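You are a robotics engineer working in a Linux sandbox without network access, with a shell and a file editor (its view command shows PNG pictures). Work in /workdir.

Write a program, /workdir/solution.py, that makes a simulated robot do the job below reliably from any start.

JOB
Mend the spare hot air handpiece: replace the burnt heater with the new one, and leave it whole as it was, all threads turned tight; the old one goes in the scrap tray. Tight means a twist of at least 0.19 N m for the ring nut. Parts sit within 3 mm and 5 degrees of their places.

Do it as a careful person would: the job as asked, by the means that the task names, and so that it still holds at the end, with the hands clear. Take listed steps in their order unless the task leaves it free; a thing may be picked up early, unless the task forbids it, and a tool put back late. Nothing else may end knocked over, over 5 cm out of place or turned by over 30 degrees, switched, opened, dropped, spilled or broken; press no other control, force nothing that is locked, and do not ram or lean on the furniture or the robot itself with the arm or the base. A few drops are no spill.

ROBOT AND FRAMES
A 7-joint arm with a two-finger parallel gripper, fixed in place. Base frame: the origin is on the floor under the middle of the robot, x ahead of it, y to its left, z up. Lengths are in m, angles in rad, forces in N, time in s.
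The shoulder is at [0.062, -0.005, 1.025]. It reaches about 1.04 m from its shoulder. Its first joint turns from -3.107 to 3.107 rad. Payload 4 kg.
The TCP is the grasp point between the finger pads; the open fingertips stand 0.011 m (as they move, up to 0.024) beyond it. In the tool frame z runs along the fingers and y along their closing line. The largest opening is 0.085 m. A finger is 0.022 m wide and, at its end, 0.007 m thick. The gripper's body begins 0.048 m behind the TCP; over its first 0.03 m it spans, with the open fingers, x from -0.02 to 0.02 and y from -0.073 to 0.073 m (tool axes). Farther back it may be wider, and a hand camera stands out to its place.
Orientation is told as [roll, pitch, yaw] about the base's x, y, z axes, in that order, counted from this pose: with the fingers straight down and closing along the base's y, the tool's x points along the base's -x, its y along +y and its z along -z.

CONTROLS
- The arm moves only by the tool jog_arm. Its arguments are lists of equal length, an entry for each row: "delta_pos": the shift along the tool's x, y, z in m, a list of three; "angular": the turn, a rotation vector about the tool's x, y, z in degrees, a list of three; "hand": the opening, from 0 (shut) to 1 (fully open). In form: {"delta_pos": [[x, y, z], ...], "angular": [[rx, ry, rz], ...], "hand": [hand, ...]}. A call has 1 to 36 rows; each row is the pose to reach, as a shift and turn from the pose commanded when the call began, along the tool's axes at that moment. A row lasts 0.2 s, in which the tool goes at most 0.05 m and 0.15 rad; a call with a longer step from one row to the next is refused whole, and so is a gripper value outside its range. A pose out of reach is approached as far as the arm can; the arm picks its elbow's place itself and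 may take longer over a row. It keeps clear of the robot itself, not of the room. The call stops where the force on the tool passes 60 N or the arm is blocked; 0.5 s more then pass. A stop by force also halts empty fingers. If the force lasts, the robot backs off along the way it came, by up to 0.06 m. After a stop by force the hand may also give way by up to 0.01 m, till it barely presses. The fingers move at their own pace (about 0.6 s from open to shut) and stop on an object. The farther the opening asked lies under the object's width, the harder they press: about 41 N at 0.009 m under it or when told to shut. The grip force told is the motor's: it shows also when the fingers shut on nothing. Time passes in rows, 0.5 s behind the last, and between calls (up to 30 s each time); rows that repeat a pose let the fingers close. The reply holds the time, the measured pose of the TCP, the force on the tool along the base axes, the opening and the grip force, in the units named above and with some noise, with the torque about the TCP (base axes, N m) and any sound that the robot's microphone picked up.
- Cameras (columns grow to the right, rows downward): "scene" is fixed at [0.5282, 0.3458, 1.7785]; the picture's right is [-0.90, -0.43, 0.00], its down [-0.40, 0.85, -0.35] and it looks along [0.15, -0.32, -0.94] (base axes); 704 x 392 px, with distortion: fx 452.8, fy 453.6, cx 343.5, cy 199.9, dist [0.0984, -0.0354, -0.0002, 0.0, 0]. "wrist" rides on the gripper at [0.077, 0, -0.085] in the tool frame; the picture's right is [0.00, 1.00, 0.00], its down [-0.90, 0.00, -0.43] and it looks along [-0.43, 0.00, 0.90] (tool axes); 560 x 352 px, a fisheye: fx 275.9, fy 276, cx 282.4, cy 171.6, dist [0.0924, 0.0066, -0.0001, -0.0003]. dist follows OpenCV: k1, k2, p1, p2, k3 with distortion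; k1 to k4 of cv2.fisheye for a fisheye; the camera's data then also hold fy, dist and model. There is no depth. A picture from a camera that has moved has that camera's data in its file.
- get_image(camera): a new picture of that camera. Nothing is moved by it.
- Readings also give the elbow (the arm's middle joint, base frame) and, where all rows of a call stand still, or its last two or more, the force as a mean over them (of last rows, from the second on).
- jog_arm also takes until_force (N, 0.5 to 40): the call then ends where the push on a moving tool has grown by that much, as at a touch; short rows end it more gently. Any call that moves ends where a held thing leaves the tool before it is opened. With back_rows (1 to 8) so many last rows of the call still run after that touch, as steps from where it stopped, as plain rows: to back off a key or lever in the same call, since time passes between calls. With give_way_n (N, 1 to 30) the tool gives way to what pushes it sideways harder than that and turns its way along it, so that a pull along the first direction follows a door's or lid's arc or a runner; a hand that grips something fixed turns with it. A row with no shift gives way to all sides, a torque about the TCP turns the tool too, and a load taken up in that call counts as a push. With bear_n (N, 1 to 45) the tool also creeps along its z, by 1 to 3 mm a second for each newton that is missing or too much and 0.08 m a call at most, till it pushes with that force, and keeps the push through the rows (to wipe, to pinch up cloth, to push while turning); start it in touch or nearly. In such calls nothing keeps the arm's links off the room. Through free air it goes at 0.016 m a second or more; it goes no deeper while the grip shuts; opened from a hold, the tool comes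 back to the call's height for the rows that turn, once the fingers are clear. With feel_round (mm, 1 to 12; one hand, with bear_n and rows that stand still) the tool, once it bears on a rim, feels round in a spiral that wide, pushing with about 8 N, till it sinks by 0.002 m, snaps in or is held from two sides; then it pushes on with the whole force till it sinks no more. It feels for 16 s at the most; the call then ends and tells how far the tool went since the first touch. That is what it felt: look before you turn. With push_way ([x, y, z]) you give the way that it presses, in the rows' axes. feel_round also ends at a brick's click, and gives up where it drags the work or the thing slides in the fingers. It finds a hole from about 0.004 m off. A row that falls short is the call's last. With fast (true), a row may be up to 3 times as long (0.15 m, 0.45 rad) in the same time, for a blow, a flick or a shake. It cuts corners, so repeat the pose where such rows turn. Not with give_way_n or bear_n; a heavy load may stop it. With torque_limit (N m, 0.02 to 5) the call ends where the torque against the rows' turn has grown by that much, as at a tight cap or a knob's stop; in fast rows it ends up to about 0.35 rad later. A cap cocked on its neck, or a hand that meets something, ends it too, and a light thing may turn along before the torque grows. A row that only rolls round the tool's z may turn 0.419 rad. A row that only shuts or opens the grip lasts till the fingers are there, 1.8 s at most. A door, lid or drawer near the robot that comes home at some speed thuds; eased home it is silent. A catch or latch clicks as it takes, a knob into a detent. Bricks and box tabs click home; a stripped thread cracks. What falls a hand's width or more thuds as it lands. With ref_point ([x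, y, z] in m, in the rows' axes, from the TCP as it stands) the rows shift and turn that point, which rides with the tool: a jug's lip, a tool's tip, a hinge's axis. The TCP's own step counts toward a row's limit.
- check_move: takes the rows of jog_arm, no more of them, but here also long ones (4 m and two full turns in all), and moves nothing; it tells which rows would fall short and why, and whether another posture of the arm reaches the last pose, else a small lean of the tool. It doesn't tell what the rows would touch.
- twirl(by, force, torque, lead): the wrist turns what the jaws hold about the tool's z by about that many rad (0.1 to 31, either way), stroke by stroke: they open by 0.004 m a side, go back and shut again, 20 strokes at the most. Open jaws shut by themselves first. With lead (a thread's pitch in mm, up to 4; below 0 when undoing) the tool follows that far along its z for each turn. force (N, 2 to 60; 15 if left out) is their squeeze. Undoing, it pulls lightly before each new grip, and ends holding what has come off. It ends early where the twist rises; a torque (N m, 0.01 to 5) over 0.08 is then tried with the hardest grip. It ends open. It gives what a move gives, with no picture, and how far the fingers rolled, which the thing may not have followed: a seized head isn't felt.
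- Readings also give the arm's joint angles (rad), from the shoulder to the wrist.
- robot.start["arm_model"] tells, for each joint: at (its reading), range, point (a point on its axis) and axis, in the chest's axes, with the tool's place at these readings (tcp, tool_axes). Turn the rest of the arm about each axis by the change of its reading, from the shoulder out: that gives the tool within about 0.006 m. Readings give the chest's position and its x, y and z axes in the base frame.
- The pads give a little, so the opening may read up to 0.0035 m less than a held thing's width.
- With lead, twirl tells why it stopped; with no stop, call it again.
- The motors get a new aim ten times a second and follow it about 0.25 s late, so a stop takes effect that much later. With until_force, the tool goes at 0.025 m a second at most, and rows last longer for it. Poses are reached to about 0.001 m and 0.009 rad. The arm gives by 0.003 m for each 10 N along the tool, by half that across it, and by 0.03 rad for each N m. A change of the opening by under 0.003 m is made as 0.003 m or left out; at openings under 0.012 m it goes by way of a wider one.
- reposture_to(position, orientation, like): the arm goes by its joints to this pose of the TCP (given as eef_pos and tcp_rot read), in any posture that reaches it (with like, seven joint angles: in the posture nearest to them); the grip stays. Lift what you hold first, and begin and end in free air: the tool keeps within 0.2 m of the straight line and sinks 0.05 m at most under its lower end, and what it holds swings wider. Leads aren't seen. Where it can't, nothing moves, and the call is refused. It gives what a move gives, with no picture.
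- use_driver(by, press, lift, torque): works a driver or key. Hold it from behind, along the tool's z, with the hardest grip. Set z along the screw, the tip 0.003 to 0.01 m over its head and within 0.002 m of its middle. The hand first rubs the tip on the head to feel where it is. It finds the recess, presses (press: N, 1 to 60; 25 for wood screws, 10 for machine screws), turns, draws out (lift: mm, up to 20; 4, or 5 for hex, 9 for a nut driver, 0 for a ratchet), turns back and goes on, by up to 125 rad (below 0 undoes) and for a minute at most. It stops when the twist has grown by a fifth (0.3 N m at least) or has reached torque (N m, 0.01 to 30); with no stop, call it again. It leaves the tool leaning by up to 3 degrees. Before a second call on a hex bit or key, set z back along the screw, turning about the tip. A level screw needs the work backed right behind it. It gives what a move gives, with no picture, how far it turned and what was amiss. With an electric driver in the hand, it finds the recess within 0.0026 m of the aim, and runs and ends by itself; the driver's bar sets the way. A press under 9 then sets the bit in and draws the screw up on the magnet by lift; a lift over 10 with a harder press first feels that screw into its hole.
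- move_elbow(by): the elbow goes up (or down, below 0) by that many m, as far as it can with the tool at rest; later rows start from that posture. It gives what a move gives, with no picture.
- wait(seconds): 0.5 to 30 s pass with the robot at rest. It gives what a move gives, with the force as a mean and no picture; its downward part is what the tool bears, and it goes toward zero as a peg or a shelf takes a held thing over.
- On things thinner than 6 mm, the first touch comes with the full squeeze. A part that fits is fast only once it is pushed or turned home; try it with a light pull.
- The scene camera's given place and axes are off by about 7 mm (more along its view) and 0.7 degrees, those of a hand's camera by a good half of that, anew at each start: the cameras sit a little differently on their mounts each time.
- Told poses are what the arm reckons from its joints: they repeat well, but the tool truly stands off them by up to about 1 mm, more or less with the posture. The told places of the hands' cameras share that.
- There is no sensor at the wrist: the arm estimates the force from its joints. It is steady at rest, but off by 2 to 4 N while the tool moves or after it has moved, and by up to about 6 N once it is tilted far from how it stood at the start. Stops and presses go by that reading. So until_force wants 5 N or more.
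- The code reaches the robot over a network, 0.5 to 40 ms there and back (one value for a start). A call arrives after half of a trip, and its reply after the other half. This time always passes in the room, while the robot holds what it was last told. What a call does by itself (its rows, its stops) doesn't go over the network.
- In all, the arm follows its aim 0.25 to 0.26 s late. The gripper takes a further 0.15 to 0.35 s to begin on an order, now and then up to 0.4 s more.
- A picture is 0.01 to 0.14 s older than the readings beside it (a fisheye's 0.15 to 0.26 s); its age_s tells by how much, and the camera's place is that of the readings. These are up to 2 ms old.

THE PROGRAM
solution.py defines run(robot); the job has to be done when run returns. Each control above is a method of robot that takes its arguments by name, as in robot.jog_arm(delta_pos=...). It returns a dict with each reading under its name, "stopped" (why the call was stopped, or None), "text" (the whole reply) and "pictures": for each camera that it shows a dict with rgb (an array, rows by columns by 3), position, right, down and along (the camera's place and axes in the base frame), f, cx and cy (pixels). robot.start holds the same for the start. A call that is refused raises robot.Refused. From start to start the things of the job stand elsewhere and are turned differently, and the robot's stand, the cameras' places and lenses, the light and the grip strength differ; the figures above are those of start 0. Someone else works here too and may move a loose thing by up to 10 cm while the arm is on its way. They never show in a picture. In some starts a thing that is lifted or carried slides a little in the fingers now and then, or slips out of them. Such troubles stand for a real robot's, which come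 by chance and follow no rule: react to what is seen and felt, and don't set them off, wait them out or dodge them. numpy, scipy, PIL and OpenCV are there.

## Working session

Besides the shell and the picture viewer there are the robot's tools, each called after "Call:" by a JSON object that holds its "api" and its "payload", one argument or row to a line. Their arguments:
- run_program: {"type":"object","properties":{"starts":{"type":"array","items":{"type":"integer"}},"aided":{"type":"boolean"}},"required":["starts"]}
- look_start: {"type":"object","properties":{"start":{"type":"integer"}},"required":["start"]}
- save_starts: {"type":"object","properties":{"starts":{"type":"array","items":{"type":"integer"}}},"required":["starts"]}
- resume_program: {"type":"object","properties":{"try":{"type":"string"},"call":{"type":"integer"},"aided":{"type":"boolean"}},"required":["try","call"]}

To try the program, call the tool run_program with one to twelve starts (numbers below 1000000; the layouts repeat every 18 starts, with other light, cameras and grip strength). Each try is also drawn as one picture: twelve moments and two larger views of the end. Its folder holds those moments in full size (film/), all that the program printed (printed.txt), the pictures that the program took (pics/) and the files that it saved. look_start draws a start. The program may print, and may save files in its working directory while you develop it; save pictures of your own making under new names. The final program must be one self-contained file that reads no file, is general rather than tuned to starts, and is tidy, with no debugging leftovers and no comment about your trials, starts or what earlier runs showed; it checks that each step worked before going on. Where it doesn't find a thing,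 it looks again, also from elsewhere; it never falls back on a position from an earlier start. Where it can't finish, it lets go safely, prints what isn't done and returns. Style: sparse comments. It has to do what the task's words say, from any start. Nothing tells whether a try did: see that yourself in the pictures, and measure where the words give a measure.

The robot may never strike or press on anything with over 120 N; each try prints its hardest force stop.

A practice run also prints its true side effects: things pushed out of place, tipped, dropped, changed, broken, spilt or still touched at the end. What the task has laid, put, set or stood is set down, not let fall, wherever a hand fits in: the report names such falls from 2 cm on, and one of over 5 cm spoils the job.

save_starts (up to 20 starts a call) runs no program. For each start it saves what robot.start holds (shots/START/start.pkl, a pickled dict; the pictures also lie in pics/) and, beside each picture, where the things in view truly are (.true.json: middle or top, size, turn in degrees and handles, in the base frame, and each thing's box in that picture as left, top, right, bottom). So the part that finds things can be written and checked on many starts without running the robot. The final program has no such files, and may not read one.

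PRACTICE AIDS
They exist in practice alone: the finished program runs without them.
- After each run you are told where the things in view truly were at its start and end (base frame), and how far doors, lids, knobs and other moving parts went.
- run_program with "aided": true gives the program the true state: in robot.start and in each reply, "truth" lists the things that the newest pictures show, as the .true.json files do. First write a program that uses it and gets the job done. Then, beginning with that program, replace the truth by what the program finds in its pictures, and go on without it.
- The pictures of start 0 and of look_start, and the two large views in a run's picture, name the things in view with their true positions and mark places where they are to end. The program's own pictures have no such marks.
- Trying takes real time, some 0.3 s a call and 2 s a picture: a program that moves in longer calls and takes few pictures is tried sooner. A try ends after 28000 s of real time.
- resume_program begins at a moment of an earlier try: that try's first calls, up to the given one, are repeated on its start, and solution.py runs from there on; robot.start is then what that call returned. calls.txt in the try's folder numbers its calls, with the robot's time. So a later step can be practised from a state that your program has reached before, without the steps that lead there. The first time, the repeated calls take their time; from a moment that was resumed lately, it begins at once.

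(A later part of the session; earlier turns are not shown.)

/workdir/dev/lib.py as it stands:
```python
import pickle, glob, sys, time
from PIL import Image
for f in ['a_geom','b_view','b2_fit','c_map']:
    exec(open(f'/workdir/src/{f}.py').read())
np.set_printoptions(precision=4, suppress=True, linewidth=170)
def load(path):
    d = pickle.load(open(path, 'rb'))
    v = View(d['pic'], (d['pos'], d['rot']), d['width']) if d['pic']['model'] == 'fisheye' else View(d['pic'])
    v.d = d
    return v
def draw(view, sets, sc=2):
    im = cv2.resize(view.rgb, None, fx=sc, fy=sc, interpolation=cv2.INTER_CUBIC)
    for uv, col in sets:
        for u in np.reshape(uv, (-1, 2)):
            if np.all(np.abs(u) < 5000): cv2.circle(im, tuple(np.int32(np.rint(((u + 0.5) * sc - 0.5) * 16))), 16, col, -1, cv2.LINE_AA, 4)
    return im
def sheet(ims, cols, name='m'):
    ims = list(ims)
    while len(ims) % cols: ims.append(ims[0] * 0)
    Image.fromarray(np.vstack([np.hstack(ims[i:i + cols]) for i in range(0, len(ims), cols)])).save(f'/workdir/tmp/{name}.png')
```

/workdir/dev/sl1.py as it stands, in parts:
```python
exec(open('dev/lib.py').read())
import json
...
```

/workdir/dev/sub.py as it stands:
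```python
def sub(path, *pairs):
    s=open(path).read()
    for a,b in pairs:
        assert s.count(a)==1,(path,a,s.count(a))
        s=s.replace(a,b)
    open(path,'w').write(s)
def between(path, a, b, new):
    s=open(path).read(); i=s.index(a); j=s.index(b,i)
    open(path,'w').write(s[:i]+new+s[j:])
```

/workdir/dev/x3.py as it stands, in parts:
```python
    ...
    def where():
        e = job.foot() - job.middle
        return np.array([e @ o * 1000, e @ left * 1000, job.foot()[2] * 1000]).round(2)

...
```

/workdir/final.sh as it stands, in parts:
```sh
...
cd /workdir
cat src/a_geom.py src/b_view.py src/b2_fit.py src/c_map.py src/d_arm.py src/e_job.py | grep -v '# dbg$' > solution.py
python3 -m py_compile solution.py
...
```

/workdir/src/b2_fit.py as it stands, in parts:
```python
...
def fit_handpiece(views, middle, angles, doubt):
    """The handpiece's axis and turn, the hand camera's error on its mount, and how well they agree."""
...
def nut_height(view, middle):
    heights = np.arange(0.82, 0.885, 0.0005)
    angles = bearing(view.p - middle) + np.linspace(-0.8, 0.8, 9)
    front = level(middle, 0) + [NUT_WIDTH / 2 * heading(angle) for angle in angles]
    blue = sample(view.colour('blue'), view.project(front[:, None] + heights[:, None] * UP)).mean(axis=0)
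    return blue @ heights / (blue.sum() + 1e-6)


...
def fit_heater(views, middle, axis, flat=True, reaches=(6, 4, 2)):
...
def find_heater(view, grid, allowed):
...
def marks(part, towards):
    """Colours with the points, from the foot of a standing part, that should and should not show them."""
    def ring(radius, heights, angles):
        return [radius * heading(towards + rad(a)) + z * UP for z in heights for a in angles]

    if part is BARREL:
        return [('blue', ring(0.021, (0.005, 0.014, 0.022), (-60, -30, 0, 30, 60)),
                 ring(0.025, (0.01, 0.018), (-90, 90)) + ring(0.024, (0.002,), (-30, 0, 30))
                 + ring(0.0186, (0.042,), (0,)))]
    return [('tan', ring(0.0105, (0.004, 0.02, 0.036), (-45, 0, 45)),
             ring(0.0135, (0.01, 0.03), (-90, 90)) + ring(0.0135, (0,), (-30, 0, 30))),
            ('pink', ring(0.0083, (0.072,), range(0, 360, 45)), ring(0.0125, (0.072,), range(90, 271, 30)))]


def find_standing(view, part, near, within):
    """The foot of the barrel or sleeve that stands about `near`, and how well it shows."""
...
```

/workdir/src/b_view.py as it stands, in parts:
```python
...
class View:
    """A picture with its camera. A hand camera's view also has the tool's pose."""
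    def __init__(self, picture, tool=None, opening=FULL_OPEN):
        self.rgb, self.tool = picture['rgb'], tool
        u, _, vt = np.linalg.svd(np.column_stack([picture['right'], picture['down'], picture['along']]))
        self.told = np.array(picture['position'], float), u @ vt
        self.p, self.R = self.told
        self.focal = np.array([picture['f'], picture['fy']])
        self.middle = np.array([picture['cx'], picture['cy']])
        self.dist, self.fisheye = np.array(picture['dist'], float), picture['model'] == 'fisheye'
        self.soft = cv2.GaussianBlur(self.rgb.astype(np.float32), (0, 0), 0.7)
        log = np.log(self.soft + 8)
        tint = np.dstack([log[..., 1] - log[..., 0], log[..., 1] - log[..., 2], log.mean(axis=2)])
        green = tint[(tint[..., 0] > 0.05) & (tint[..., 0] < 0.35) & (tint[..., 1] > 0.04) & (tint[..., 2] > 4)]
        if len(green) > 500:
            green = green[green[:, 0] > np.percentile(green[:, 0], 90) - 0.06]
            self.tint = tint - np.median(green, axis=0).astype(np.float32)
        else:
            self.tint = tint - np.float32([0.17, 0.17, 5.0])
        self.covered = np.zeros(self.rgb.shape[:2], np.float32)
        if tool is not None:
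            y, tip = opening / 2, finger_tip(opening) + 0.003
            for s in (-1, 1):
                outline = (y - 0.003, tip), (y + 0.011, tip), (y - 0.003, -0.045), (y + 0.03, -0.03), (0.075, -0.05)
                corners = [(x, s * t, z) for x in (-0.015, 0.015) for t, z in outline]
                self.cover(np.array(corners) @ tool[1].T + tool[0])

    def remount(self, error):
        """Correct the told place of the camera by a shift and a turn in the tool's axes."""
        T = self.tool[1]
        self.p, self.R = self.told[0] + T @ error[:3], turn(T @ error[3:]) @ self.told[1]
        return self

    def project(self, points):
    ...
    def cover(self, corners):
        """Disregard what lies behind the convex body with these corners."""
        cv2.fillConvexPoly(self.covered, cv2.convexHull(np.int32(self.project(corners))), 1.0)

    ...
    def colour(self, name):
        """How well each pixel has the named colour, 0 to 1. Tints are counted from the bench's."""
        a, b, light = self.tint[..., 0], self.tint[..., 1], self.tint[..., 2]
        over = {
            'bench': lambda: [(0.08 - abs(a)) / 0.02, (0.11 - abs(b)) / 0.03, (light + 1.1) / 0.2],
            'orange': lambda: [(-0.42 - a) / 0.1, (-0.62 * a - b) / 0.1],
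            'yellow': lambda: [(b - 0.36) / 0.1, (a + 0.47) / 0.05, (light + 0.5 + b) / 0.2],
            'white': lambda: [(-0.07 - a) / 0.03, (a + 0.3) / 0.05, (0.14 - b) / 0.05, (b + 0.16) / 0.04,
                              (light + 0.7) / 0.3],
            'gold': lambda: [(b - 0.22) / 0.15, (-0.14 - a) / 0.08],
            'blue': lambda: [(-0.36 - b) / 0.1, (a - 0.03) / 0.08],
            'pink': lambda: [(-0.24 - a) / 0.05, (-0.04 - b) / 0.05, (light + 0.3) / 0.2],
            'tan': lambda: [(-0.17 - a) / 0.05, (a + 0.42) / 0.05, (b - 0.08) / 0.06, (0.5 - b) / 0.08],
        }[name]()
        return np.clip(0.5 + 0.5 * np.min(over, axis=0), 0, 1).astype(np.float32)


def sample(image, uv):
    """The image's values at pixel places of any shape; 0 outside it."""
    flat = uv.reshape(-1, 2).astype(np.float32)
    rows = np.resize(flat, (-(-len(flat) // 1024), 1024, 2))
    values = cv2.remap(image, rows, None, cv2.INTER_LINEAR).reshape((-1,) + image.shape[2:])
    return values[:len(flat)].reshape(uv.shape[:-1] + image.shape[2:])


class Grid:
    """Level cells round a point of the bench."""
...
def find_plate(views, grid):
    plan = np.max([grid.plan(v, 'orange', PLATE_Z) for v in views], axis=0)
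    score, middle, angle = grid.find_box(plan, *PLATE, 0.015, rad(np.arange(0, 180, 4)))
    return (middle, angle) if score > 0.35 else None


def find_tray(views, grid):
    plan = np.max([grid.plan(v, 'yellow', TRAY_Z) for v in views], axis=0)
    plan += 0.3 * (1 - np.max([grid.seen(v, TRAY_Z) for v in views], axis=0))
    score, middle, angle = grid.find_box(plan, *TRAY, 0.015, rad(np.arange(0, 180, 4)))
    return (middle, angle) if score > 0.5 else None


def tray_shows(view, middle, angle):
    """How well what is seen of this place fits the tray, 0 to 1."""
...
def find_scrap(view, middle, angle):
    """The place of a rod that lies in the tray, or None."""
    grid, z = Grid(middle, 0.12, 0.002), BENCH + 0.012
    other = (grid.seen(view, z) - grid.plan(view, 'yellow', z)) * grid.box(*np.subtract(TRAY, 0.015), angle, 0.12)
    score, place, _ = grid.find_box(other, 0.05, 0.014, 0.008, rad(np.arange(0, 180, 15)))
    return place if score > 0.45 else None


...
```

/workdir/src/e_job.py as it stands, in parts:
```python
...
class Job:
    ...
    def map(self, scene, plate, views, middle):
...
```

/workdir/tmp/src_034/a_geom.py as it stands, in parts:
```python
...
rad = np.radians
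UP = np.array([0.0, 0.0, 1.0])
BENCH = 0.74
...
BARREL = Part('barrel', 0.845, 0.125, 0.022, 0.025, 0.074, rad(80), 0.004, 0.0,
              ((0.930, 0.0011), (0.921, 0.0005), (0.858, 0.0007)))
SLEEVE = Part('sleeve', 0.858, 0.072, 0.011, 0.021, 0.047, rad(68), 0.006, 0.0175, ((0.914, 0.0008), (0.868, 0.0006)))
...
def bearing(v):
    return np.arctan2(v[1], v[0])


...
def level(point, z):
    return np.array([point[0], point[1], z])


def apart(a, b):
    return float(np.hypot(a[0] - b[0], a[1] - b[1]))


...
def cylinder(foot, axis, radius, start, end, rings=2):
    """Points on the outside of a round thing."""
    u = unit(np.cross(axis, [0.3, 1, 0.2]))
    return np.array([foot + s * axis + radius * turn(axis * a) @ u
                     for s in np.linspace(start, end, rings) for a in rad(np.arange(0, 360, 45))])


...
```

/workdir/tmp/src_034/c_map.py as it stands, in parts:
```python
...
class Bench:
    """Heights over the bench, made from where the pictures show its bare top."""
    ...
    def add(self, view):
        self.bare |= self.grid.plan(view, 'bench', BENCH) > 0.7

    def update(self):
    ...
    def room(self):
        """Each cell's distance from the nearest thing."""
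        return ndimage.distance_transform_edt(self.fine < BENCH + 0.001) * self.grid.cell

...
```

View /workdir/tmp/m.png

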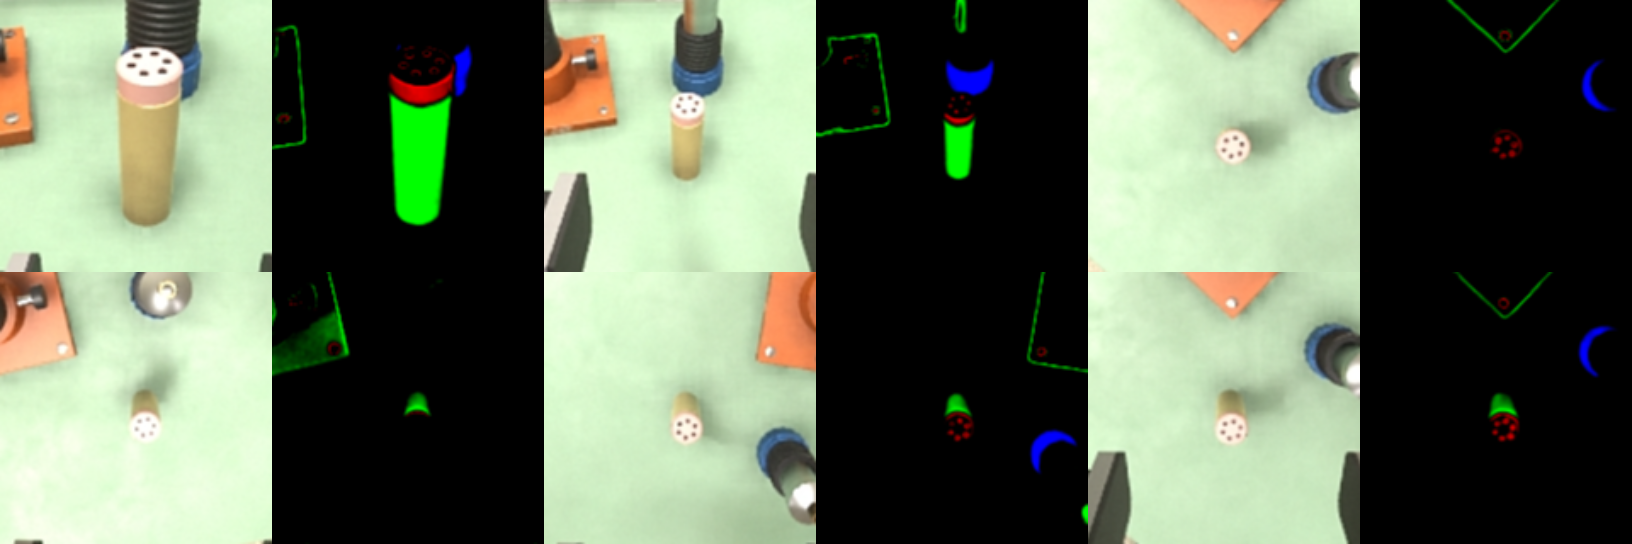

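```bash
cd /workdir && cat > dev/expo.py <<'E'
exec(open('dev/lib.py').read())
import json
def loadpng(f):
    d=json.load(open(f.replace('.png','.json'))); d['rgb']=np.array(Image.open(f).convert('RGB')); return View(d)
rows=[]
seen=set()
for d in sorted(glob.glob('runs/0*_start*')):
    s=d.split('start')[1]
    fs=sorted(glob.glob(d+'/pics/*_wrist.png'))
    if s in seen or len(fs)<8: continue
    seen.add(s)
    g=[]
    for f in fs[1:14]:
        v=loadpng(f); m=v.colour('bench')>0.8
        if m.sum()>3000: g.append(np.median(v.soft[m],axis=0))
    g=np.array(g); rows.append((g[:,1].max(),g[:,1].min(),s,np.median(g,axis=0)))
for r in sorted(rows,key=lambda r:r[0]): print(round(r[0]),round(r[1]),r[2],r[3].round(), (r[3]/r[3][1]).round(2))
E
python3 dev/expo.py | awk 'NR<=8 || NR>0' | (head -8; echo ...; tail -14)
```

```text
138 119 302 [100. 128. 110.] [0.78 1.   0.86]
146 112 41 [102. 128. 105.] [0.8  1.   0.82]
148 116 308 [109. 132. 106.] [0.83 1.   0.8 ]
148 134 14 [116. 142. 117.] [0.82 1.   0.82]
152 137 66 [122. 146. 120.] [0.84 1.   0.82]
152 132 115 [120. 141. 110.] [0.85 1.   0.78]
152 135 207 [118. 146. 119.] [0.81 1.   0.82]
152 127 67 [108. 139. 125.] [0.77 1.   0.9 ]
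...
```

```bash
cd /workdir && python3 dev/expo.py > tmp/expo.txt; wc -l tmp/expo.txt; tail -22 tmp/expo.txt; awk '{print $2}' tmp/expo.txt | sort -n | head -5
```

```text
78 tmp/expo.txt
187 150 61 [153. 174. 138.] [0.88 1.   0.79]
187 135 60 [138. 158. 129.] [0.87 1.   0.82]
187 146 38 [150. 173. 133.] [0.87 1.   0.77]
187 143 72 [141. 162. 133.] [0.87 1.   0.82]
188 157 0 [143. 170. 142.] [0.84 1.   0.84]
188 160 200 [141. 173. 150.] [0.81 1.   0.87]
189 165 114 [139. 173. 143.] [0.81 1.   0.83]
189 164 68 [157. 182. 151.] [0.87 1.   0.83]
191 143 108 [138. 169. 136.] [0.82 1.   0.81]
193 168 101 [144. 178. 154.] [0.81 1.   0.86]
193 163 70 [150. 177. 148.] [0.85 1.   0.84]
194 153 64 [135. 161. 129.] [0.84 1.   0.8 ]
196 168 313 [153. 179. 144.] [0.85 1.   0.81]
197 179 12 [162. 189. 158.] [0.86 1.   0.84]
197 178 5 [153. 183. 155.] [0.83 1.   0.85]
198 152 205 [140. 172. 142.] [0.81 1.   0.83]
198 160 59 [149. 171. 142.] [0.87 1.   0.83]
205 164 86 [139. 184. 160.] [0.76 1.   0.87]
221 167 203 [162. 193. 160.] [0.84 1.   0.83]
221 179 106 [165. 187. 147.] [0.88 1.   0.79]
230 199 2 [191. 218. 172.] [0.87 1.   0.79]
254 213 304 [206. 237. 194.] [0.87 1.   0.82]
112
116
117
119
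123
```

```bash
cd /workdir && cat > dev/gain.py <<'E'
exec(open('dev/lib.py').read())
import json
from multiprocessing import Pool
cv2.setNumThreads(1)
def gload(path, g, mount):
    d = pickle.load(open(path, 'rb'))
    pic = dict(d['pic']); pic['rgb'] = np.uint8(np.clip(pic['rgb'].astype(float) * g + 0.5, 0, 255))
    v = View(pic, (d['pos'], d['rot']), d['width']); v.d = d
    if mount is not None: v.remount(mount)
    if d['hold']:
        _, foot, axis = d['hold']; v.cover(cylinder(foot, axis, 0.011, 0, 0.068, 5) @ d['rot'].T + d['pos'])
    return v
def one(arg):
    d, target, what = arg
    s = pickle.load(open(d + '/state_open.pk', 'rb')); mount = s['arm']['mount']; middle = s['job']['middle']
    fs = sorted(glob.glob(d + '/*.pkl'))
    G = []
    for f in fs[:14]:
        v = load(f); m = v.colour('bench') > 0.8
        if m.sum() > 3000: G.append(np.median(v.soft[m][:, 1]))
    g = target / np.median(G) if target else 1
    o = {}
    if 's' in what:
        views = [gload(f, g, None) for f in fs[:5]]
        found = find_plate(views[:2], Grid(middle + [0.01, 0.005, 0], 0.15, 0.002))
        o['plate'] = found and apart(found[0], middle) * 1000
        if found:
            m, a, mt, ag = fit_handpiece(views, found[0], found[1] + rad([0, 90]), 0.1)
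            o['hp'] = apart(m, middle) * 1000; o['hpag'] = ag
        views = [v.remount(mount) for v in views]
        b = Bench(middle)
        for v in views: b.add(v)
        b.update(); o['bare'] = (b.room() > 0.04)[np.linalg.norm(b.grid.xy - middle[:2], axis=-1) < 0.3].mean()
        t = find_tray(views[:2], Grid(middle, 0.45, 0.004)); o['tray'] = apart(t[0], s['job']['tray'][0]) * 1000 if t and s['job']['tray'] else -1
        grid = Grid(middle, 0.45, 0.002); allowed = np.linalg.norm(grid.xy - np.array(s['heater'][0][:2]), axis=-1) < 0.05 if s['heater'] else 1
        h = next(filter(None, (find_heater(v, grid, allowed) for v in views[:2])), None)
        o['heater0'] = apart(h.middle, s['heater'][0]) * 1000 if h and s['heater'] else -1
        end = gload(fs[-1], g, mount); o['rise'] = (nut_height(end, middle) - nut_height(views[2], middle)) * 1000
    if 'h' in what:
        vs = [gload(f, g, mount) for f in fs if 'study' in f][:2]
        T = np.array(next(v.d['truth']['new heater']['centre'] for v in vs if 'new heater' in v.d['truth']))
        grid = Grid(T, 0.14, 0.001); allowed = np.linalg.norm(grid.xy - T[:2], axis=-1) < 0.05
        h = next(filter(None, (find_heater(v, grid, allowed) for v in vs[::-1])), None)
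        if h:
            h = fit_heater(vs, *h[:2], True, (9, 6, 4, 2)); o['heater'] = apart(h.middle, T) * 1000; o['hag'] = h.agreement; o['hang'] = np.degrees(bearing(h.axis))
        else: o['heater'] = -1
        vs = [gload(f, g, mount) for f in fs if 'scrap_old' in f][-2:]
        if s['job']['tray']:
            o['shows'] = tray_shows(vs[0], *s['job']['tray']); o['scrap'] = float(find_scrap(vs[1], *s['job']['tray']) is not None)
    if 'f' in what:
        for k, f in enumerate([f for f in fs if 'fetch' in f][:4]):
            v = gload(f, g, mount); part = SLEEVE if k < 2 else BARREL
            name = 'mica sleeve' if k < 2 else 'steel barrel'
            if name not in v.d['truth'] or v.d['truth'][name]['centre'][2] > 0.8: continue
            T = level(v.d['truth'][name]['centre'], BENCH)
            at, sc = find_standing(v, part, T + [0.002, 0.001, 0], 0.14)
            o[f'{part.name}{k % 2}'] = sc; o[f'{part.name}{k % 2}e'] = apart(at, T) * 1000
    return d, o
if __name__ == '__main__':
    what, n = sys.argv[1], int(sys.argv[2])
    runs = (sorted(glob.glob('runs/038_*')) + sorted(glob.glob('runs/034_*')) + sorted(glob.glob('runs/033_*')))[:n]
    for target in map(float, sys.argv[3:]):
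        with Pool(2) as p: res = p.map(one, [(d, target, what) for d in runs])
        print('== bench green', target)
        for k in dict.fromkeys(k for _, o in res for k in o):
            if k == 'hang': continue
            x = np.array([o[k] if o.get(k) is not None else -1 for _, o in res if k in o], float)
            print(f'  {k:9s} n {len(x)} min {x.min():.2f} p10 {np.percentile(x, 10):.2f} med {np.median(x):.2f} p90 {np.percentile(x, 90):.2f} max {x.max():.2f}  neg {np.sum(x == -1)}')
E
time python3 dev/gain.py shf 18 0 105 237 260
```

```text
== bench green 0.0
  plate     n 18 min 1.00 p10 1.87 med 3.61 p90 5.59 max 9.22  neg 0
  hp        n 18 min 0.13 p10 0.38 med 0.74 p90 1.18 max 1.61  neg 0
  hpag      n 18 min 0.82 p10 0.86 med 0.88 p90 0.89 max 0.90  neg 0
  bare      n 18 min 0.34 p10 0.34 med 0.42 p90 0.48 max 0.54  neg 0
  tray      n 18 min 0.12 p10 0.43 med 4.22 p90 6.70 max 19.62  neg 0
  heater0   n 18 min 0.05 p10 0.26 med 0.68 p90 1.21 max 1.73  neg 0
  rise      n 18 min -0.70 p10 -0.56 med -0.21 p90 0.24 max 0.43  neg 0
  heater    n 18 min 0.31 p10 0.52 med 1.04 p90 2.06 max 2.49  neg 0
  hag       n 18 min 0.45 p10 0.58 med 0.67 p90 0.80 max 0.83  neg 0
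  shows     n 18 min 0.73 p10 0.84 med 0.87 p90 0.89 max 0.91  neg 0
  scrap     n 18 min 1.00 p10 1.00 med 1.00 p90 1.00 max 1.00  neg 0
  sleeve0   n 18 min 0.78 p10 0.91 med 0.94 p90 0.96 max 0.96  neg 0
  sleeve0e  n 18 min 0.37 p10 0.65 med 1.04 p90 1.66 max 2.44  neg 0
  sleeve1   n 18 min 0.89 p10 0.97 med 0.99 p90 1.00 max 1.00  neg 0
  sleeve1e  n 18 min 0.40 p10 0.44 med 0.94 p90 1.59 max 2.28  neg 0
  barrel0   n 18 min 0.74 p10 0.81 med 0.84 p90 0.88 max 0.89  neg 0
  barrel0e  n 18 min 0.86 p10 1.07 med 1.94 p90 2.82 max 4.01  neg 0
  barrel1   n 18 min 0.00 p10 0.83 med 0.88 p90 0.90 max 0.91  neg 0
  barrel1e  n 18 min 0.22 p10 0.27 med 0.86 p90 1.57 max 193.49  neg 0
== bench green 105.0
  plate     n 18 min 1.00 p10 1.87 med 3.61 p90 5.59 max 9.22  neg 0
  hp        n 18 min 0.13 p10 0.39 med 0.75 p90 1.18 max 1.64  neg 0
  hpag      n 18 min 0.79 p10 0.85 med 0.87 p90 0.88 max 0.89  neg 0
  bare      n 18 min 0.34 p10 0.34 med 0.42 p90 0.48 max 0.54  neg 0
  tray      n 18 min 0.12 p10 0.58 med 4.39 p90 5.77 max 19.62  neg 0
  heater0   n 18 min 0.05 p10 0.25 med 0.65 p90 1.19 max 1.74  neg 0
  rise      n 18 min -0.71 p10 -0.55 med -0.22 p90 0.24 max 0.42  neg 0
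  heater    n 18 min 0.31 p10 0.53 med 1.05 p90 2.05 max 2.49  neg 0
  hag       n 18 min 0.45 p10 0.59 med 0.68 p90 0.79 max 0.86  neg 0
  shows     n 18 min 0.74 p10 0.83 med 0.87 p90 0.90 max 0.91  neg 0
  scrap     n 18 min 1.00 p10 1.00 med 1.00 p90 1.00 max 1.00  neg 0
  sleeve0   n 18 min 0.74 p10 0.90 med 0.93 p90 0.95 max 0.96  neg 0
  sleeve0e  n 18 min 0.40 p10 0.61 med 1.07 p90 1.62 max 2.14  neg 0
  sleeve1   n 18 min 0.85 p10 0.96 med 0.99 p90 0.99 max 1.00  neg 0
  sleeve1e  n 18 min 0.24 p10 0.41 med 0.96 p90 1.66 max 2.17  neg 0
  barrel0   n 18 min 0.69 p10 0.77 med 0.82 p90 0.85 max 0.87  neg 0
  barrel0e  n 18 min 0.96 p10 1.16 med 2.10 p90 2.98 max 4.01  neg 0
  barrel1   n 18 min 0.00 p10 0.78 med 0.86 p90 0.87 max 0.90  neg 0
  barrel1e  n 18 min 0.29 p10 0.33 med 0.89 p90 1.65 max 193.49  neg 0
== bench green 237.0
  plate     n 18 min 1.00 p10 1.87 med 3.61 p90 6.18 max 9.43  neg 0
  hp        n 18 min 0.04 p10 0.32 med 0.61 p90 1.16 max 1.71  neg 0
  hpag      n 18 min 0.82 p10 0.86 med 0.88 p90 0.90 max 0.91  neg 0
  bare      n 18 min 0.24 p10 0.26 med 0.39 p90 0.45 max 0.51  neg 0
  tray      n 18 min -1.00 p10 -1.00 med 1.36 p90 6.54 max 8.85  neg 4
  heater0   n 18 min 0.13 p10 0.24 med 0.60 p90 1.30 max 1.83  neg 0
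  rise      n 18 min -0.71 p10 -0.58 med -0.20 p90 0.27 max 0.43  neg 0
  heater    n 18 min 0.31 p10 0.51 med 1.04 p90 2.05 max 2.47  neg 0
  hag       n 18 min 0.45 p10 0.54 med 0.65 p90 0.81 max 0.86  neg 0
  shows     n 18 min 0.72 p10 0.83 med 0.86 p90 0.89 max 0.91  neg 0
  scrap     n 18 min 1.00 p10 1.00 med 1.00 p90 1.00 max 1.00  neg 0
  sleeve0   n 18 min 0.53 p10 0.59 med 0.74 p90 0.88 max 0.93  neg 0
  sleeve0e  n 18 min 0.42 p10 0.76 med 2.21 p90 2.60 max 3.15  neg 0
  sleeve1   n 18 min 0.57 p10 0.64 med 0.77 p90 0.98 max 1.00  neg 0
  sleeve1e  n 18 min 0.45 p10 0.77 med 1.38 p90 2.53 max 3.26  neg 0
  barrel0   n 18 min 0.76 p10 0.83 med 0.86 p90 0.89 max 0.90  neg 0
  barrel0e  n 18 min 0.76 p10 1.04 med 1.89 p90 2.70 max 3.94  neg 0
  barrel1   n 18 min 0.00 p10 0.85 med 0.89 p90 0.91 max 0.93  neg 0
  barrel1e  n 18 min 0.20 p10 0.26 med 0.90 p90 1.45 max 193.49  neg 0
== bench green 260.0
  plate     n 18 min 1.00 p10 1.87 med 3.61 p90 5.32 max 9.43  neg 0
  hp        n 18 min 0.05 p10 0.26 med 0.77 p90 1.24 max 1.67  neg 0
  hpag      n 18 min 0.83 p10 0.86 med 0.88 p90 0.89 max 0.91  neg 0
  bare      n 18 min 0.14 p10 0.17 med 0.25 p90 0.34 max 0.36  neg 0
  tray      n 18 min -1.00 p10 -1.00 med 0.20 p90 5.65 max 7.59  neg 8
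  heater0   n 18 min -1.00 p10 -1.00 med 0.76 p90 1.65 max 4.29  neg 4
  rise      n 18 min -0.69 p10 -0.53 med -0.20 p90 0.25 max 0.41  neg 0
  heater    n 18 min -1.00 p10 -0.08 med 1.01 p90 2.02 max 2.44  neg 2
  hag       n 16 min 0.41 p10 0.47 med 0.67 p90 0.80 max 0.86  neg 0
  shows     n 18 min 0.72 p10 0.81 med 0.86 p90 0.89 max 0.91  neg 0
  scrap     n 18 min 1.00 p10 1.00 med 1.00 p90 1.00 max 1.00  neg 0
  sleeve0   n 18 min 0.50 p10 0.54 med 0.66 p90 0.77 max 0.84  neg 0
  sleeve0e  n 18 min 0.80 p10 0.83 med 1.96 p90 3.54 max 5.36  neg 0
  sleeve1   n 18 min 0.53 p10 0.59 med 0.70 p90 0.87 max 1.00  neg 0
  sleeve1e  n 18 min 0.88 p10 1.01 med 1.73 p90 2.35 max 3.05  neg 0
  barrel0   n 18 min 0.78 p10 0.83 med 0.86 p90 0.89 max 0.90  neg 0
  barrel0e  n 18 min 0.76 p10 1.01 med 1.90 p90 2.71 max 3.92  neg 0
  barrel1   n 18 min 0.00 p10 0.84 med 0.89 p90 0.91 max 0.92  neg 0
  barrel1e  n 18 min 0.21 p10 0.26 med 0.90 p90 1.45 max 193.49  neg 0
real	2m17.278s
user	4m25.752s
sys	0m3.012s
```

```bash
cd /workdir && cat > tmp/edit.py <<'E'
exec(open('dev/sub.py').read())
sub('src/b_view.py',
("""        log = np.log(self.soft + 8)
""", """        red, green, _ = np.moveaxis(self.soft, 2, 0)
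        # In glare the bench's green burns out before its red does.
        np.maximum(green, 1.17 * red, out=green, where=(green > 251) & (red < 247))
        log = np.log(self.soft + 8)
"""),
("""        green = tint[(tint[..., 0] > 0.05) & (tint[..., 0] < 0.35) & (tint[..., 1] > 0.04) & (tint[..., 2] > 4)]
        if len(green) > 500:
            green = green[green[:, 0] > np.percentile(green[:, 0], 90) - 0.06]
            self.tint = tint - np.median(green, axis=0).astype(np.float32)
""", """        bench = tint[(tint[..., 0] > 0.05) & (tint[..., 0] < 0.35) & (tint[..., 1] > 0.04) & (tint[..., 2] > 4)]
        if len(bench) > 500:
            bench = bench[bench[:, 0] > np.percentile(bench[:, 0], 90) - 0.06]
            self.tint = tint - np.median(bench, axis=0).astype(np.float32)
"""),
("""            'pink': lambda: [(-0.24 - a) / 0.05, (-0.04 - b) / 0.05, (light + 0.3) / 0.2],
""", """            'pink': lambda: [(np.where(self.soft[..., 0] > 235, -0.1, -0.24) - a) / 0.05, (-0.04 - b) / 0.05,
                             (light + 0.5) / 0.2],
"""))
E
python3 tmp/edit.py; python3 dev/sl1.py; cp tmp/m.png tmp/m1.png
cat > dev/gain2.py <<'E'
exec(open('dev/gain.py').read().split("if __name__")[0])
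ims=[]
for d in (sorted(glob.glob('runs/038_*')) + sorted(glob.glob('runs/034_*')))[:18]:
    s = pickle.load(open(d + '/state_open.pk', 'rb')); mount = s['arm']['mount']; middle = s['job']['middle']
    fs = sorted(glob.glob(d + '/*.pkl'))
    G = []
    for f in fs[:14]:
        v = load(f); m = v.colour('bench') > 0.8
        if m.sum() > 3000: G.append(np.median(v.soft[m][:, 1]))
    views=[gload(f,245/np.median(G),mount) for f in fs[:2]]
    t=find_tray(views, Grid(middle, 0.45, 0.004))
    if not t and len(ims)<8:
        v=views[0]; uv=v.project(level(s['job']['tray'][0],0.75)); print(d,sample(v.tint,uv[None]),sample(v.soft,uv[None]))
        ims+=[cv2.resize(x,None,fx=.75,fy=.75) for x in (v.rgb,np.uint8(255*np.dstack([v.colour('yellow'),v.colour('bench'),v.colour('white')])))]
sheet(ims,4)
E
python3 dev/gain2.py
```

```text
122 [ 0.5186 -0.0184  0.74  ] 0.8193699
   tan 0.6567339 0.0 [-0.2247  0.199  -0.3042] [176.4825 172.2622 112.8423]
   pink 0.9813182 0.0 [-0.1484 -0.1761  0.1683] [254.5556 253.7485 243.7448]
203 [ 0.52   -0.0213  0.74  ] 0.8510477
   tan 0.76167685 0.0 [-0.2165  0.1894 -0.4051] [182.0512 167.3777 114.0578]
   pink 0.9197233 0.0 [-0.1578 -0.1695  0.0809] [249.1744 248.2977 237.3738]
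209 [ 0.52   -0.0268  0.74  ] 0.49999642
   tan 0.00067783555 0.0 [-0.1249 -0.0014 -0.1664] [188.0819 194.9287 154.8375]
   pink 0.99959683 0.0 [-0.2016 -0.1195  0.0918] [251.4744 234.8622 216.0977]
212 [ 0.5175 -0.0208  0.74  ] 0.73313653
   tan 0.4868378 0.0 [-0.1649  0.1511 -0.45  ] [165.5484 164.0329 110.9428]
   pink 0.9744853 0.0 [-0.1514 -0.1701  0.0669] [252.7563 253.5259 243.2519]
215 [ 0.5255 -0.0291  0.74  ] 0.6236791
   tan 0.27878696 0.0 [-0.1207  0.1331 -0.2566] [181.4882 177.6276 125.146 ]
   pink 0.8953724 0.0 [-0.1929 -0.1159  0.1004] [246.4825 232.488  212.7953]
219 [ 0.5202 -0.0259  0.74  ] 0.61009824
   tan 0.21266836 0.0 [-0.1401  0.1275 -0.4334] [144.6886 147.672  100.3079]
   pink 0.98100716 0.0 [-0.1881 -0.1181  0.1227] [248.1615 237.3442 218.7266]
runs/038_start105 [[-0.1522  0.2311 -0.0706]] [[255.    255.    162.025]]
runs/038_start207 [[-0.1635  0.4294 -0.0862]] [[255.     255.     138.6844]]
runs/034_start102 [[-0.1269  0.1146  0.0045]] [[255.     255.     177.4652]]
runs/034_start105 [[-0.1522  0.2386 -0.0742]] [[255.     255.     160.7181]]
```

View /workdir/tmp/m1.png

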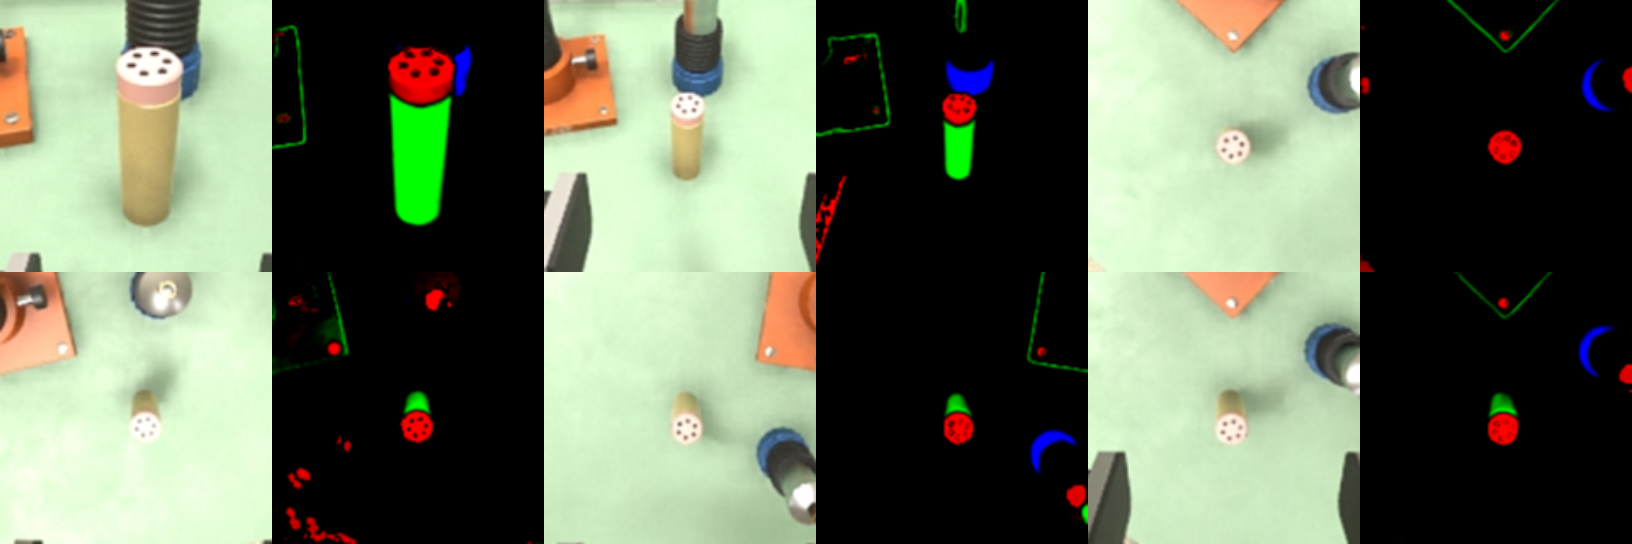

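View /workdir/tmp/m.png

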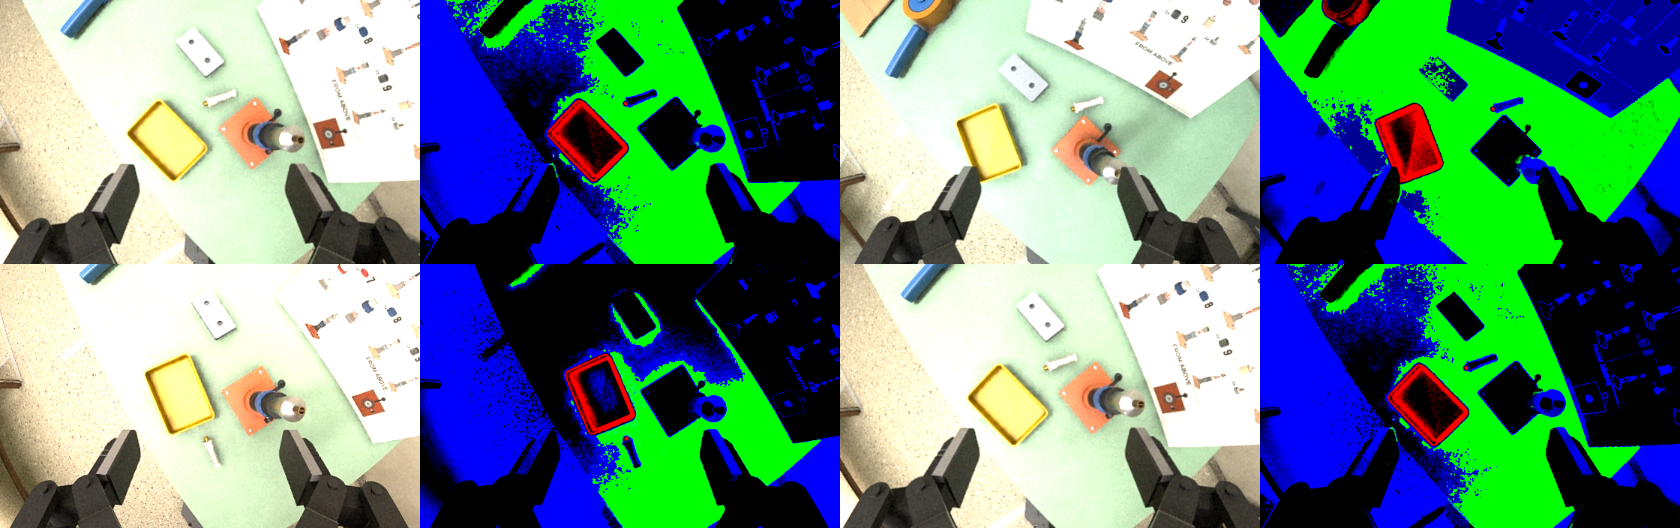

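```bash
cd /workdir && cat > tmp/edit.py <<'E'
exec(open('dev/sub.py').read())
sub('src/b_view.py',
("""        a, b, light = self.tint[..., 0], self.tint[..., 1], self.tint[..., 2]
""", """        a, b, light = np.moveaxis(self.tint, 2, 0)
        glare = np.clip((self.soft[..., 0] - 230) / 20, 0, 1)
"""),
("""            'yellow': lambda: [(b - 0.36) / 0.1, (a + 0.47) / 0.05, (light + 0.5 + b) / 0.2],
""", """            'yellow': lambda: [(b - 0.36 + 0.25 * glare) / 0.1, (a + 0.47) / 0.05, (light + 0.5 + b) / 0.2],
"""),
("""            'pink': lambda: [(np.where(self.soft[..., 0] > 235, -0.1, -0.24) - a) / 0.05, (-0.04 - b) / 0.05,
                             (light + 0.5) / 0.2],
""", """            'pink': lambda: [(0.15 * glare - 0.24 - a) / 0.05, (-0.04 - b) / 0.05, (light + 0.3) / 0.2],
"""))
E
python3 tmp/edit.py; python3 dev/sl1.py | grep -v "^  "; time python3 dev/gain.py shf 18 0 237 260
```

```text
122 [ 0.5183 -0.0177  0.74  ] 0.8243247
203 [ 0.5199 -0.0208  0.74  ] 0.81634974
209 [ 0.52   -0.0269  0.74  ] 0.5002155
212 [ 0.5177 -0.0206  0.74  ] 0.729445
215 [ 0.5256 -0.0288  0.74  ] 0.61144555
219 [ 0.5206 -0.0261  0.74  ] 0.59273237
== bench green 0.0
  plate     n 18 min 1.00 p10 1.87 med 3.61 p90 5.59 max 9.22  neg 0
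  hp        n 18 min 0.13 p10 0.38 med 0.74 p90 1.18 max 1.61  neg 0
  hpag      n 18 min 0.82 p10 0.86 med 0.88 p90 0.89 max 0.90  neg 0
  bare      n 18 min 0.34 p10 0.34 med 0.42 p90 0.48 max 0.54  neg 0
  tray      n 18 min 0.12 p10 0.43 med 4.22 p90 6.70 max 19.62  neg 0
  heater0   n 18 min 0.05 p10 0.26 med 0.68 p90 1.21 max 1.73  neg 0
  rise      n 18 min -0.70 p10 -0.56 med -0.21 p90 0.24 max 0.43  neg 0
  heater    n 18 min 0.31 p10 0.52 med 1.04 p90 2.06 max 2.49  neg 0
  hag       n 18 min 0.45 p10 0.58 med 0.67 p90 0.80 max 0.83  neg 0
  shows     n 18 min 0.73 p10 0.84 med 0.87 p90 0.89 max 0.91  neg 0
  scrap     n 18 min 1.00 p10 1.00 med 1.00 p90 1.00 max 1.00  neg 0
  sleeve0   n 18 min 0.89 p10 0.91 med 0.94 p90 0.96 max 0.96  neg 0
  sleeve0e  n 18 min 0.37 p10 0.65 med 1.04 p90 1.66 max 2.44  neg 0
  sleeve1   n 18 min 0.76 p10 0.97 med 0.99 p90 1.00 max 1.00  neg 0
  sleeve1e  n 18 min 0.40 p10 0.48 med 0.93 p90 1.59 max 2.28  neg 0
  barrel0   n 18 min 0.74 p10 0.81 med 0.84 p90 0.88 max 0.89  neg 0
  barrel0e  n 18 min 0.86 p10 1.07 med 1.94 p90 2.82 max 4.01  neg 0
  barrel1   n 18 min 0.00 p10 0.83 med 0.88 p90 0.90 max 0.91  neg 0
  barrel1e  n 18 min 0.22 p10 0.27 med 0.86 p90 1.57 max 193.49  neg 0
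== bench green 237.0
  plate     n 18 min 1.00 p10 1.87 med 3.61 p90 6.18 max 9.43  neg 0
  hp        n 18 min 0.04 p10 0.32 med 0.60 p90 1.15 max 1.71  neg 0
  hpag      n 18 min 0.82 p10 0.86 med 0.88 p90 0.90 max 0.90  neg 0
  bare      n 18 min 0.29 p10 0.31 med 0.42 p90 0.47 max 0.54  neg 0
  tray      n 18 min 0.50 p10 0.96 med 4.68 p90 7.47 max 19.62  neg 0
  heater0   n 18 min 0.17 p10 0.25 med 0.57 p90 1.33 max 1.83  neg 0
  rise      n 18 min -0.71 p10 -0.51 med -0.20 p90 0.27 max 0.43  neg 0
  heater    n 18 min 0.30 p10 0.47 med 1.04 p90 2.04 max 2.47  neg 0
  hag       n 18 min 0.45 p10 0.55 med 0.65 p90 0.81 max 0.90  neg 0
  shows     n 18 min 0.72 p10 0.83 med 0.86 p90 0.88 max 0.91  neg 0
  scrap     n 18 min 1.00 p10 1.00 med 1.00 p90 1.00 max 1.00  neg 0
  sleeve0   n 18 min 0.53 p10 0.65 med 0.93 p90 0.96 max 0.96  neg 0
  sleeve0e  n 18 min 0.39 p10 0.60 med 0.85 p90 1.55 max 2.37  neg 0
  sleeve1   n 18 min 0.50 p10 0.62 med 0.99 p90 1.00 max 1.00  neg 0
  sleeve1e  n 18 min 0.34 p10 0.46 med 0.80 p90 1.37 max 1.56  neg 0
  barrel0   n 18 min 0.76 p10 0.83 med 0.86 p90 0.89 max 0.90  neg 0
  barrel0e  n 18 min 0.76 p10 1.04 med 1.89 p90 2.70 max 3.94  neg 0
  barrel1   n 18 min 0.00 p10 0.85 med 0.89 p90 0.91 max 0.93  neg 0
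  barrel1e  n 18 min 0.20 p10 0.26 med 0.90 p90 1.45 max 193.49  neg 0
== bench green 260.0
  plate     n 18 min 1.00 p10 1.87 med 3.61 p90 5.32 max 9.43  neg 0
  hp        n 18 min 0.10 p10 0.25 med 0.77 p90 1.27 max 1.66  neg 0
  hpag      n 18 min 0.83 p10 0.86 med 0.87 p90 0.89 max 0.91  neg 0
  bare      n 18 min 0.16 p10 0.23 med 0.37 p90 0.44 max 0.49  neg 0
  tray      n 18 min 0.27 p10 0.51 med 4.68 p90 7.33 max 20.25  neg 0
  heater0   n 18 min -1.00 p10 -1.00 med 0.78 p90 1.42 max 4.16  neg 3
  rise      n 18 min -0.66 p10 -0.54 med -0.21 p90 0.22 max 0.36  neg 0
  heater    n 18 min -1.00 p10 0.32 med 0.98 p90 2.02 max 2.43  neg 1
  hag       n 17 min 0.41 p10 0.54 med 0.64 p90 0.80 max 0.86  neg 0
  shows     n 18 min 0.72 p10 0.83 med 0.86 p90 0.88 max 0.91  neg 0
  scrap     n 18 min 1.00 p10 1.00 med 1.00 p90 1.00 max 1.00  neg 0
  sleeve0   n 18 min 0.51 p10 0.61 med 0.90 p90 0.95 max 0.96  neg 0
  sleeve0e  n 18 min 0.20 p10 0.32 med 0.95 p90 1.54 max 2.66  neg 0
  sleeve1   n 18 min 0.50 p10 0.61 med 0.98 p90 1.00 max 1.00  neg 0
  sleeve1e  n 18 min 0.39 p10 0.53 med 0.85 p90 1.34 max 1.56  neg 0
  barrel0   n 18 min 0.78 p10 0.82 med 0.87 p90 0.89 max 0.90  neg 0
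  barrel0e  n 18 min 0.71 p10 0.84 med 1.91 p90 2.76 max 3.95  neg 0
  barrel1   n 18 min 0.00 p10 0.83 med 0.89 p90 0.91 max 0.92  neg 0
  barrel1e  n 18 min 0.21 p10 0.26 med 0.90 p90 1.45 max 193.49  neg 0
real	2m7.804s
user	3m58.545s
sys	0m2.892s
```

```bash
cd /workdir && cat > tmp/edit.py <<'E'
exec(open('dev/sub.py').read())
sub('src/b_view.py',
("""            'pink': lambda: [(0.15 * glare - 0.24 - a) / 0.05, (-0.04 - b) / 0.05, (light + 0.3) / 0.2],
""", """            'pink': lambda: [(0.05 * glare - 0.24 - a) / 0.05, (-0.02 - b) / 0.05, (light + 0.7) / 0.2],
"""))
sub('src/b2_fit.py',
("""            ('pink', ring(0.0083, (0.072,), range(0, 360, 45)), ring(0.0125, (0.072,), range(90, 271, 30)))]
""", """            ('pink', ring(0.0083, (0.072,), range(0, 360, 45)) + ring(0.0105, (0.066, 0.068), range(-40, 41, 20)),
             ring(0.0125, (0.072,), range(90, 271, 30)))]
"""))
sub('dev/gain.py',
("""o[f'{part.name}{k % 2}e'] = apart(at, T) * 1000
""", """o[f'{part.name}{k % 2}e'] = apart(at, T) * 1000
            v.cover(cylinder(T, UP, part.radius + 0.003, 0, part.length))
            o[f'{part.name}{k % 2}f'] = find_standing(v, part, T + [0.002, 0.001, 0], 0.2)[1]
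"""))
E
python3 tmp/edit.py; python3 dev/sl1.py;  time python3 dev/gain.py f 36 0 105 237 260
```

```text
122 [ 0.5206 -0.0219  0.74  ] 0.79832846
   tan 0.9829072 0.0 [-0.2435  0.2165 -0.3954] [173.3429 156.0491  99.3627]
   pink 0.60412276 0.0 [-0.3688 -0.0901 -0.1268] [224.5903 176.1893 156.9153]
203 [ 0.5215 -0.0236  0.74  ] 0.7398938
   tan 0.9239615 0.0 [-0.2223  0.1987 -0.3643] [186.2635 173.1099 110.7994]
   pink 0.5554653 0.0 [-0.2522 -0.1224 -0.0353] [241.4946 218.1673 197.8675]
209 [ 0.517  -0.0281  0.74  ] 0.26082337
   tan 0.0 0.0 [-0.2181 -0.0944  0.0312] [241.712  222.9231 197.161 ]
   pink 0.42876446 0.0 [-0.1956 -0.1209  0.0729] [244.5921 230.3648 210.7145]
212 [ 0.5165 -0.0204  0.74  ] 0.47677463
   tan 0.5728346 0.0 [-0.1784  0.1561 -0.4466] [166.5154 164.1813 113.5871]
   pink 0.37607443 0.0 [-0.1943 -0.1132  0.0038] [244.2193 236.1859 219.8161]
215 [ 0.5245 -0.0311  0.74  ] 0.4744262
   tan 0.43145555 0.0 [-0.1746  0.1433 -0.2748] [184.267  173.9961 117.6985]
   pink 0.5158041 0.0 [-0.2111 -0.105   0.0576] [238.3039 224.269  201.5867]
219 [ 0.5153 -0.0272  0.74  ] 0.4992854
   tan 0.5344784 0.014442812 [-0.1722  0.1653 -0.4044] [160.6885 152.0727 104.2656]
   pink 0.42623764 0.0 [-0.2097 -0.1268  0.0698] [239.3007 226.1627 207.0312]
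== bench green 0.0
  sleeve0   n 36 min 0.85 p10 0.89 med 0.93 p90 0.96 max 0.97  neg 0
  sleeve0e  n 36 min 0.71 p10 1.43 med 2.06 p90 3.03 max 4.12  neg 0
  sleeve0f  n 36 min 0.10 p10 0.16 med 0.20 p90 0.29 max 0.31  neg 0
  sleeve1   n 36 min 0.94 p10 0.96 med 0.99 p90 1.00 max 1.00  neg 0
  sleeve1e  n 36 min 0.23 p10 0.38 med 1.44 p90 2.16 max 3.57  neg 0
  sleeve1f  n 36 min 0.10 p10 0.12 med 0.16 p90 0.21 max 0.25  neg 0
  barrel0   n 36 min 0.74 p10 0.82 med 0.84 p90 0.88 max 0.90  neg 0
  barrel0e  n 36 min 0.05 p10 1.02 med 1.94 p90 3.17 max 4.09  neg 0
  barrel0f  n 36 min 0.00 p10 0.00 med 0.00 p90 0.02 max 0.05  neg 0
  barrel1   n 36 min 0.00 p10 0.84 med 0.88 p90 0.90 max 0.91  neg 0
  barrel1e  n 36 min 0.13 p10 0.24 med 0.83 p90 2.15 max 193.49  neg 0
  barrel1f  n 36 min 0.00 p10 0.00 med 0.00 p90 0.00 max 0.09  neg 0
== bench green 105.0
  sleeve0   n 36 min 0.80 p10 0.88 med 0.92 p90 0.95 max 0.97  neg 0
  sleeve0e  n 36 min 0.71 p10 1.41 med 2.04 p90 2.98 max 4.12  neg 0
  sleeve0f  n 36 min 0.10 p10 0.13 med 0.20 p90 0.30 max 0.36  neg 0
  sleeve1   n 36 min 0.91 p10 0.96 med 0.99 p90 1.00 max 1.00  neg 0
  sleeve1e  n 36 min 0.26 p10 0.42 med 1.50 p90 2.20 max 3.49  neg 0
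  sleeve1f  n 36 min 0.08 p10 0.12 med 0.14 p90 0.17 max 0.20  neg 0
  barrel0   n 36 min 0.69 p10 0.77 med 0.81 p90 0.86 max 0.89  neg 0
  barrel0e  n 36 min 0.22 p10 1.15 med 2.06 p90 3.33 max 4.09  neg 0
  barrel0f  n 36 min 0.00 p10 0.00 med 0.00 p90 0.01 max 0.04  neg 0
  barrel1   n 36 min 0.00 p10 0.80 med 0.86 p90 0.88 max 0.90  neg 0
  barrel1e  n 36 min 0.13 p10 0.25 med 0.85 p90 2.25 max 193.49  neg 0
  barrel1f  n 36 min 0.00 p10 0.00 med 0.00 p90 0.00 max 0.08  neg 0
== bench green 237.0
  sleeve0   n 36 min 0.56 p10 0.72 med 0.88 p90 0.96 max 0.97  neg 0
  sleeve0e  n 36 min 0.66 p10 1.33 med 2.08 p90 3.05 max 3.42  neg 0
  sleeve0f  n 36 min 0.08 p10 0.15 med 0.22 p90 0.31 max 0.38  neg 0
  sleeve1   n 36 min 0.56 p10 0.73 med 0.91 p90 0.99 max 1.00  neg 0
  sleeve1e  n 36 min 0.37 p10 0.73 med 1.67 p90 2.69 max 3.42  neg 0
  sleeve1f  n 36 min 0.05 p10 0.13 med 0.19 p90 0.29 max 0.35  neg 0
  barrel0   n 36 min 0.76 p10 0.83 med 0.85 p90 0.89 max 0.91  neg 0
  barrel0e  n 36 min 0.13 p10 0.98 med 1.89 p90 3.05 max 3.94  neg 0
  barrel0f  n 36 min 0.00 p10 0.00 med 0.00 p90 0.02 max 0.05  neg 0
  barrel1   n 36 min 0.00 p10 0.85 med 0.90 p90 0.92 max 0.93  neg 0
  barrel1e  n 36 min 0.09 p10 0.26 med 0.86 p90 2.10 max 193.49  neg 0
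  barrel1f  n 36 min 0.00 p10 0.00 med 0.00 p90 0.00 max 0.08  neg 0
== bench green 260.0
  sleeve0   n 36 min 0.56 p10 0.64 med 0.81 p90 0.91 max 0.96  neg 0
  sleeve0e  n 36 min 0.74 p10 1.08 med 2.07 p90 3.00 max 3.45  neg 0
  sleeve0f  n 36 min 0.08 p10 0.15 med 0.23 p90 0.31 max 0.39  neg 0
  sleeve1   n 36 min 0.59 p10 0.72 med 0.89 p90 0.98 max 1.00  neg 0
  sleeve1e  n 36 min 0.38 p10 0.73 med 1.79 p90 2.83 max 3.41  neg 0
  sleeve1f  n 36 min 0.08 p10 0.13 med 0.18 p90 0.28 max 0.36  neg 0
  barrel0   n 36 min 0.78 p10 0.82 med 0.85 p90 0.89 max 0.90  neg 0
  barrel0e  n 36 min 0.22 p10 0.84 med 1.91 p90 3.09 max 4.57  neg 0
  barrel0f  n 36 min 0.00 p10 0.00 med 0.00 p90 0.02 max 0.07  neg 0
  barrel1   n 36 min 0.00 p10 0.84 med 0.89 p90 0.92 max 0.92  neg 0
  barrel1e  n 36 min 0.13 p10 0.26 med 0.92 p90 2.00 max 193.49  neg 0
  barrel1f  n 36 min 0.00 p10 0.00 med 0.00 p90 0.00 max 0.07  neg 0
real	1m25.896s
user	2m17.617s
sys	0m14.835s
```

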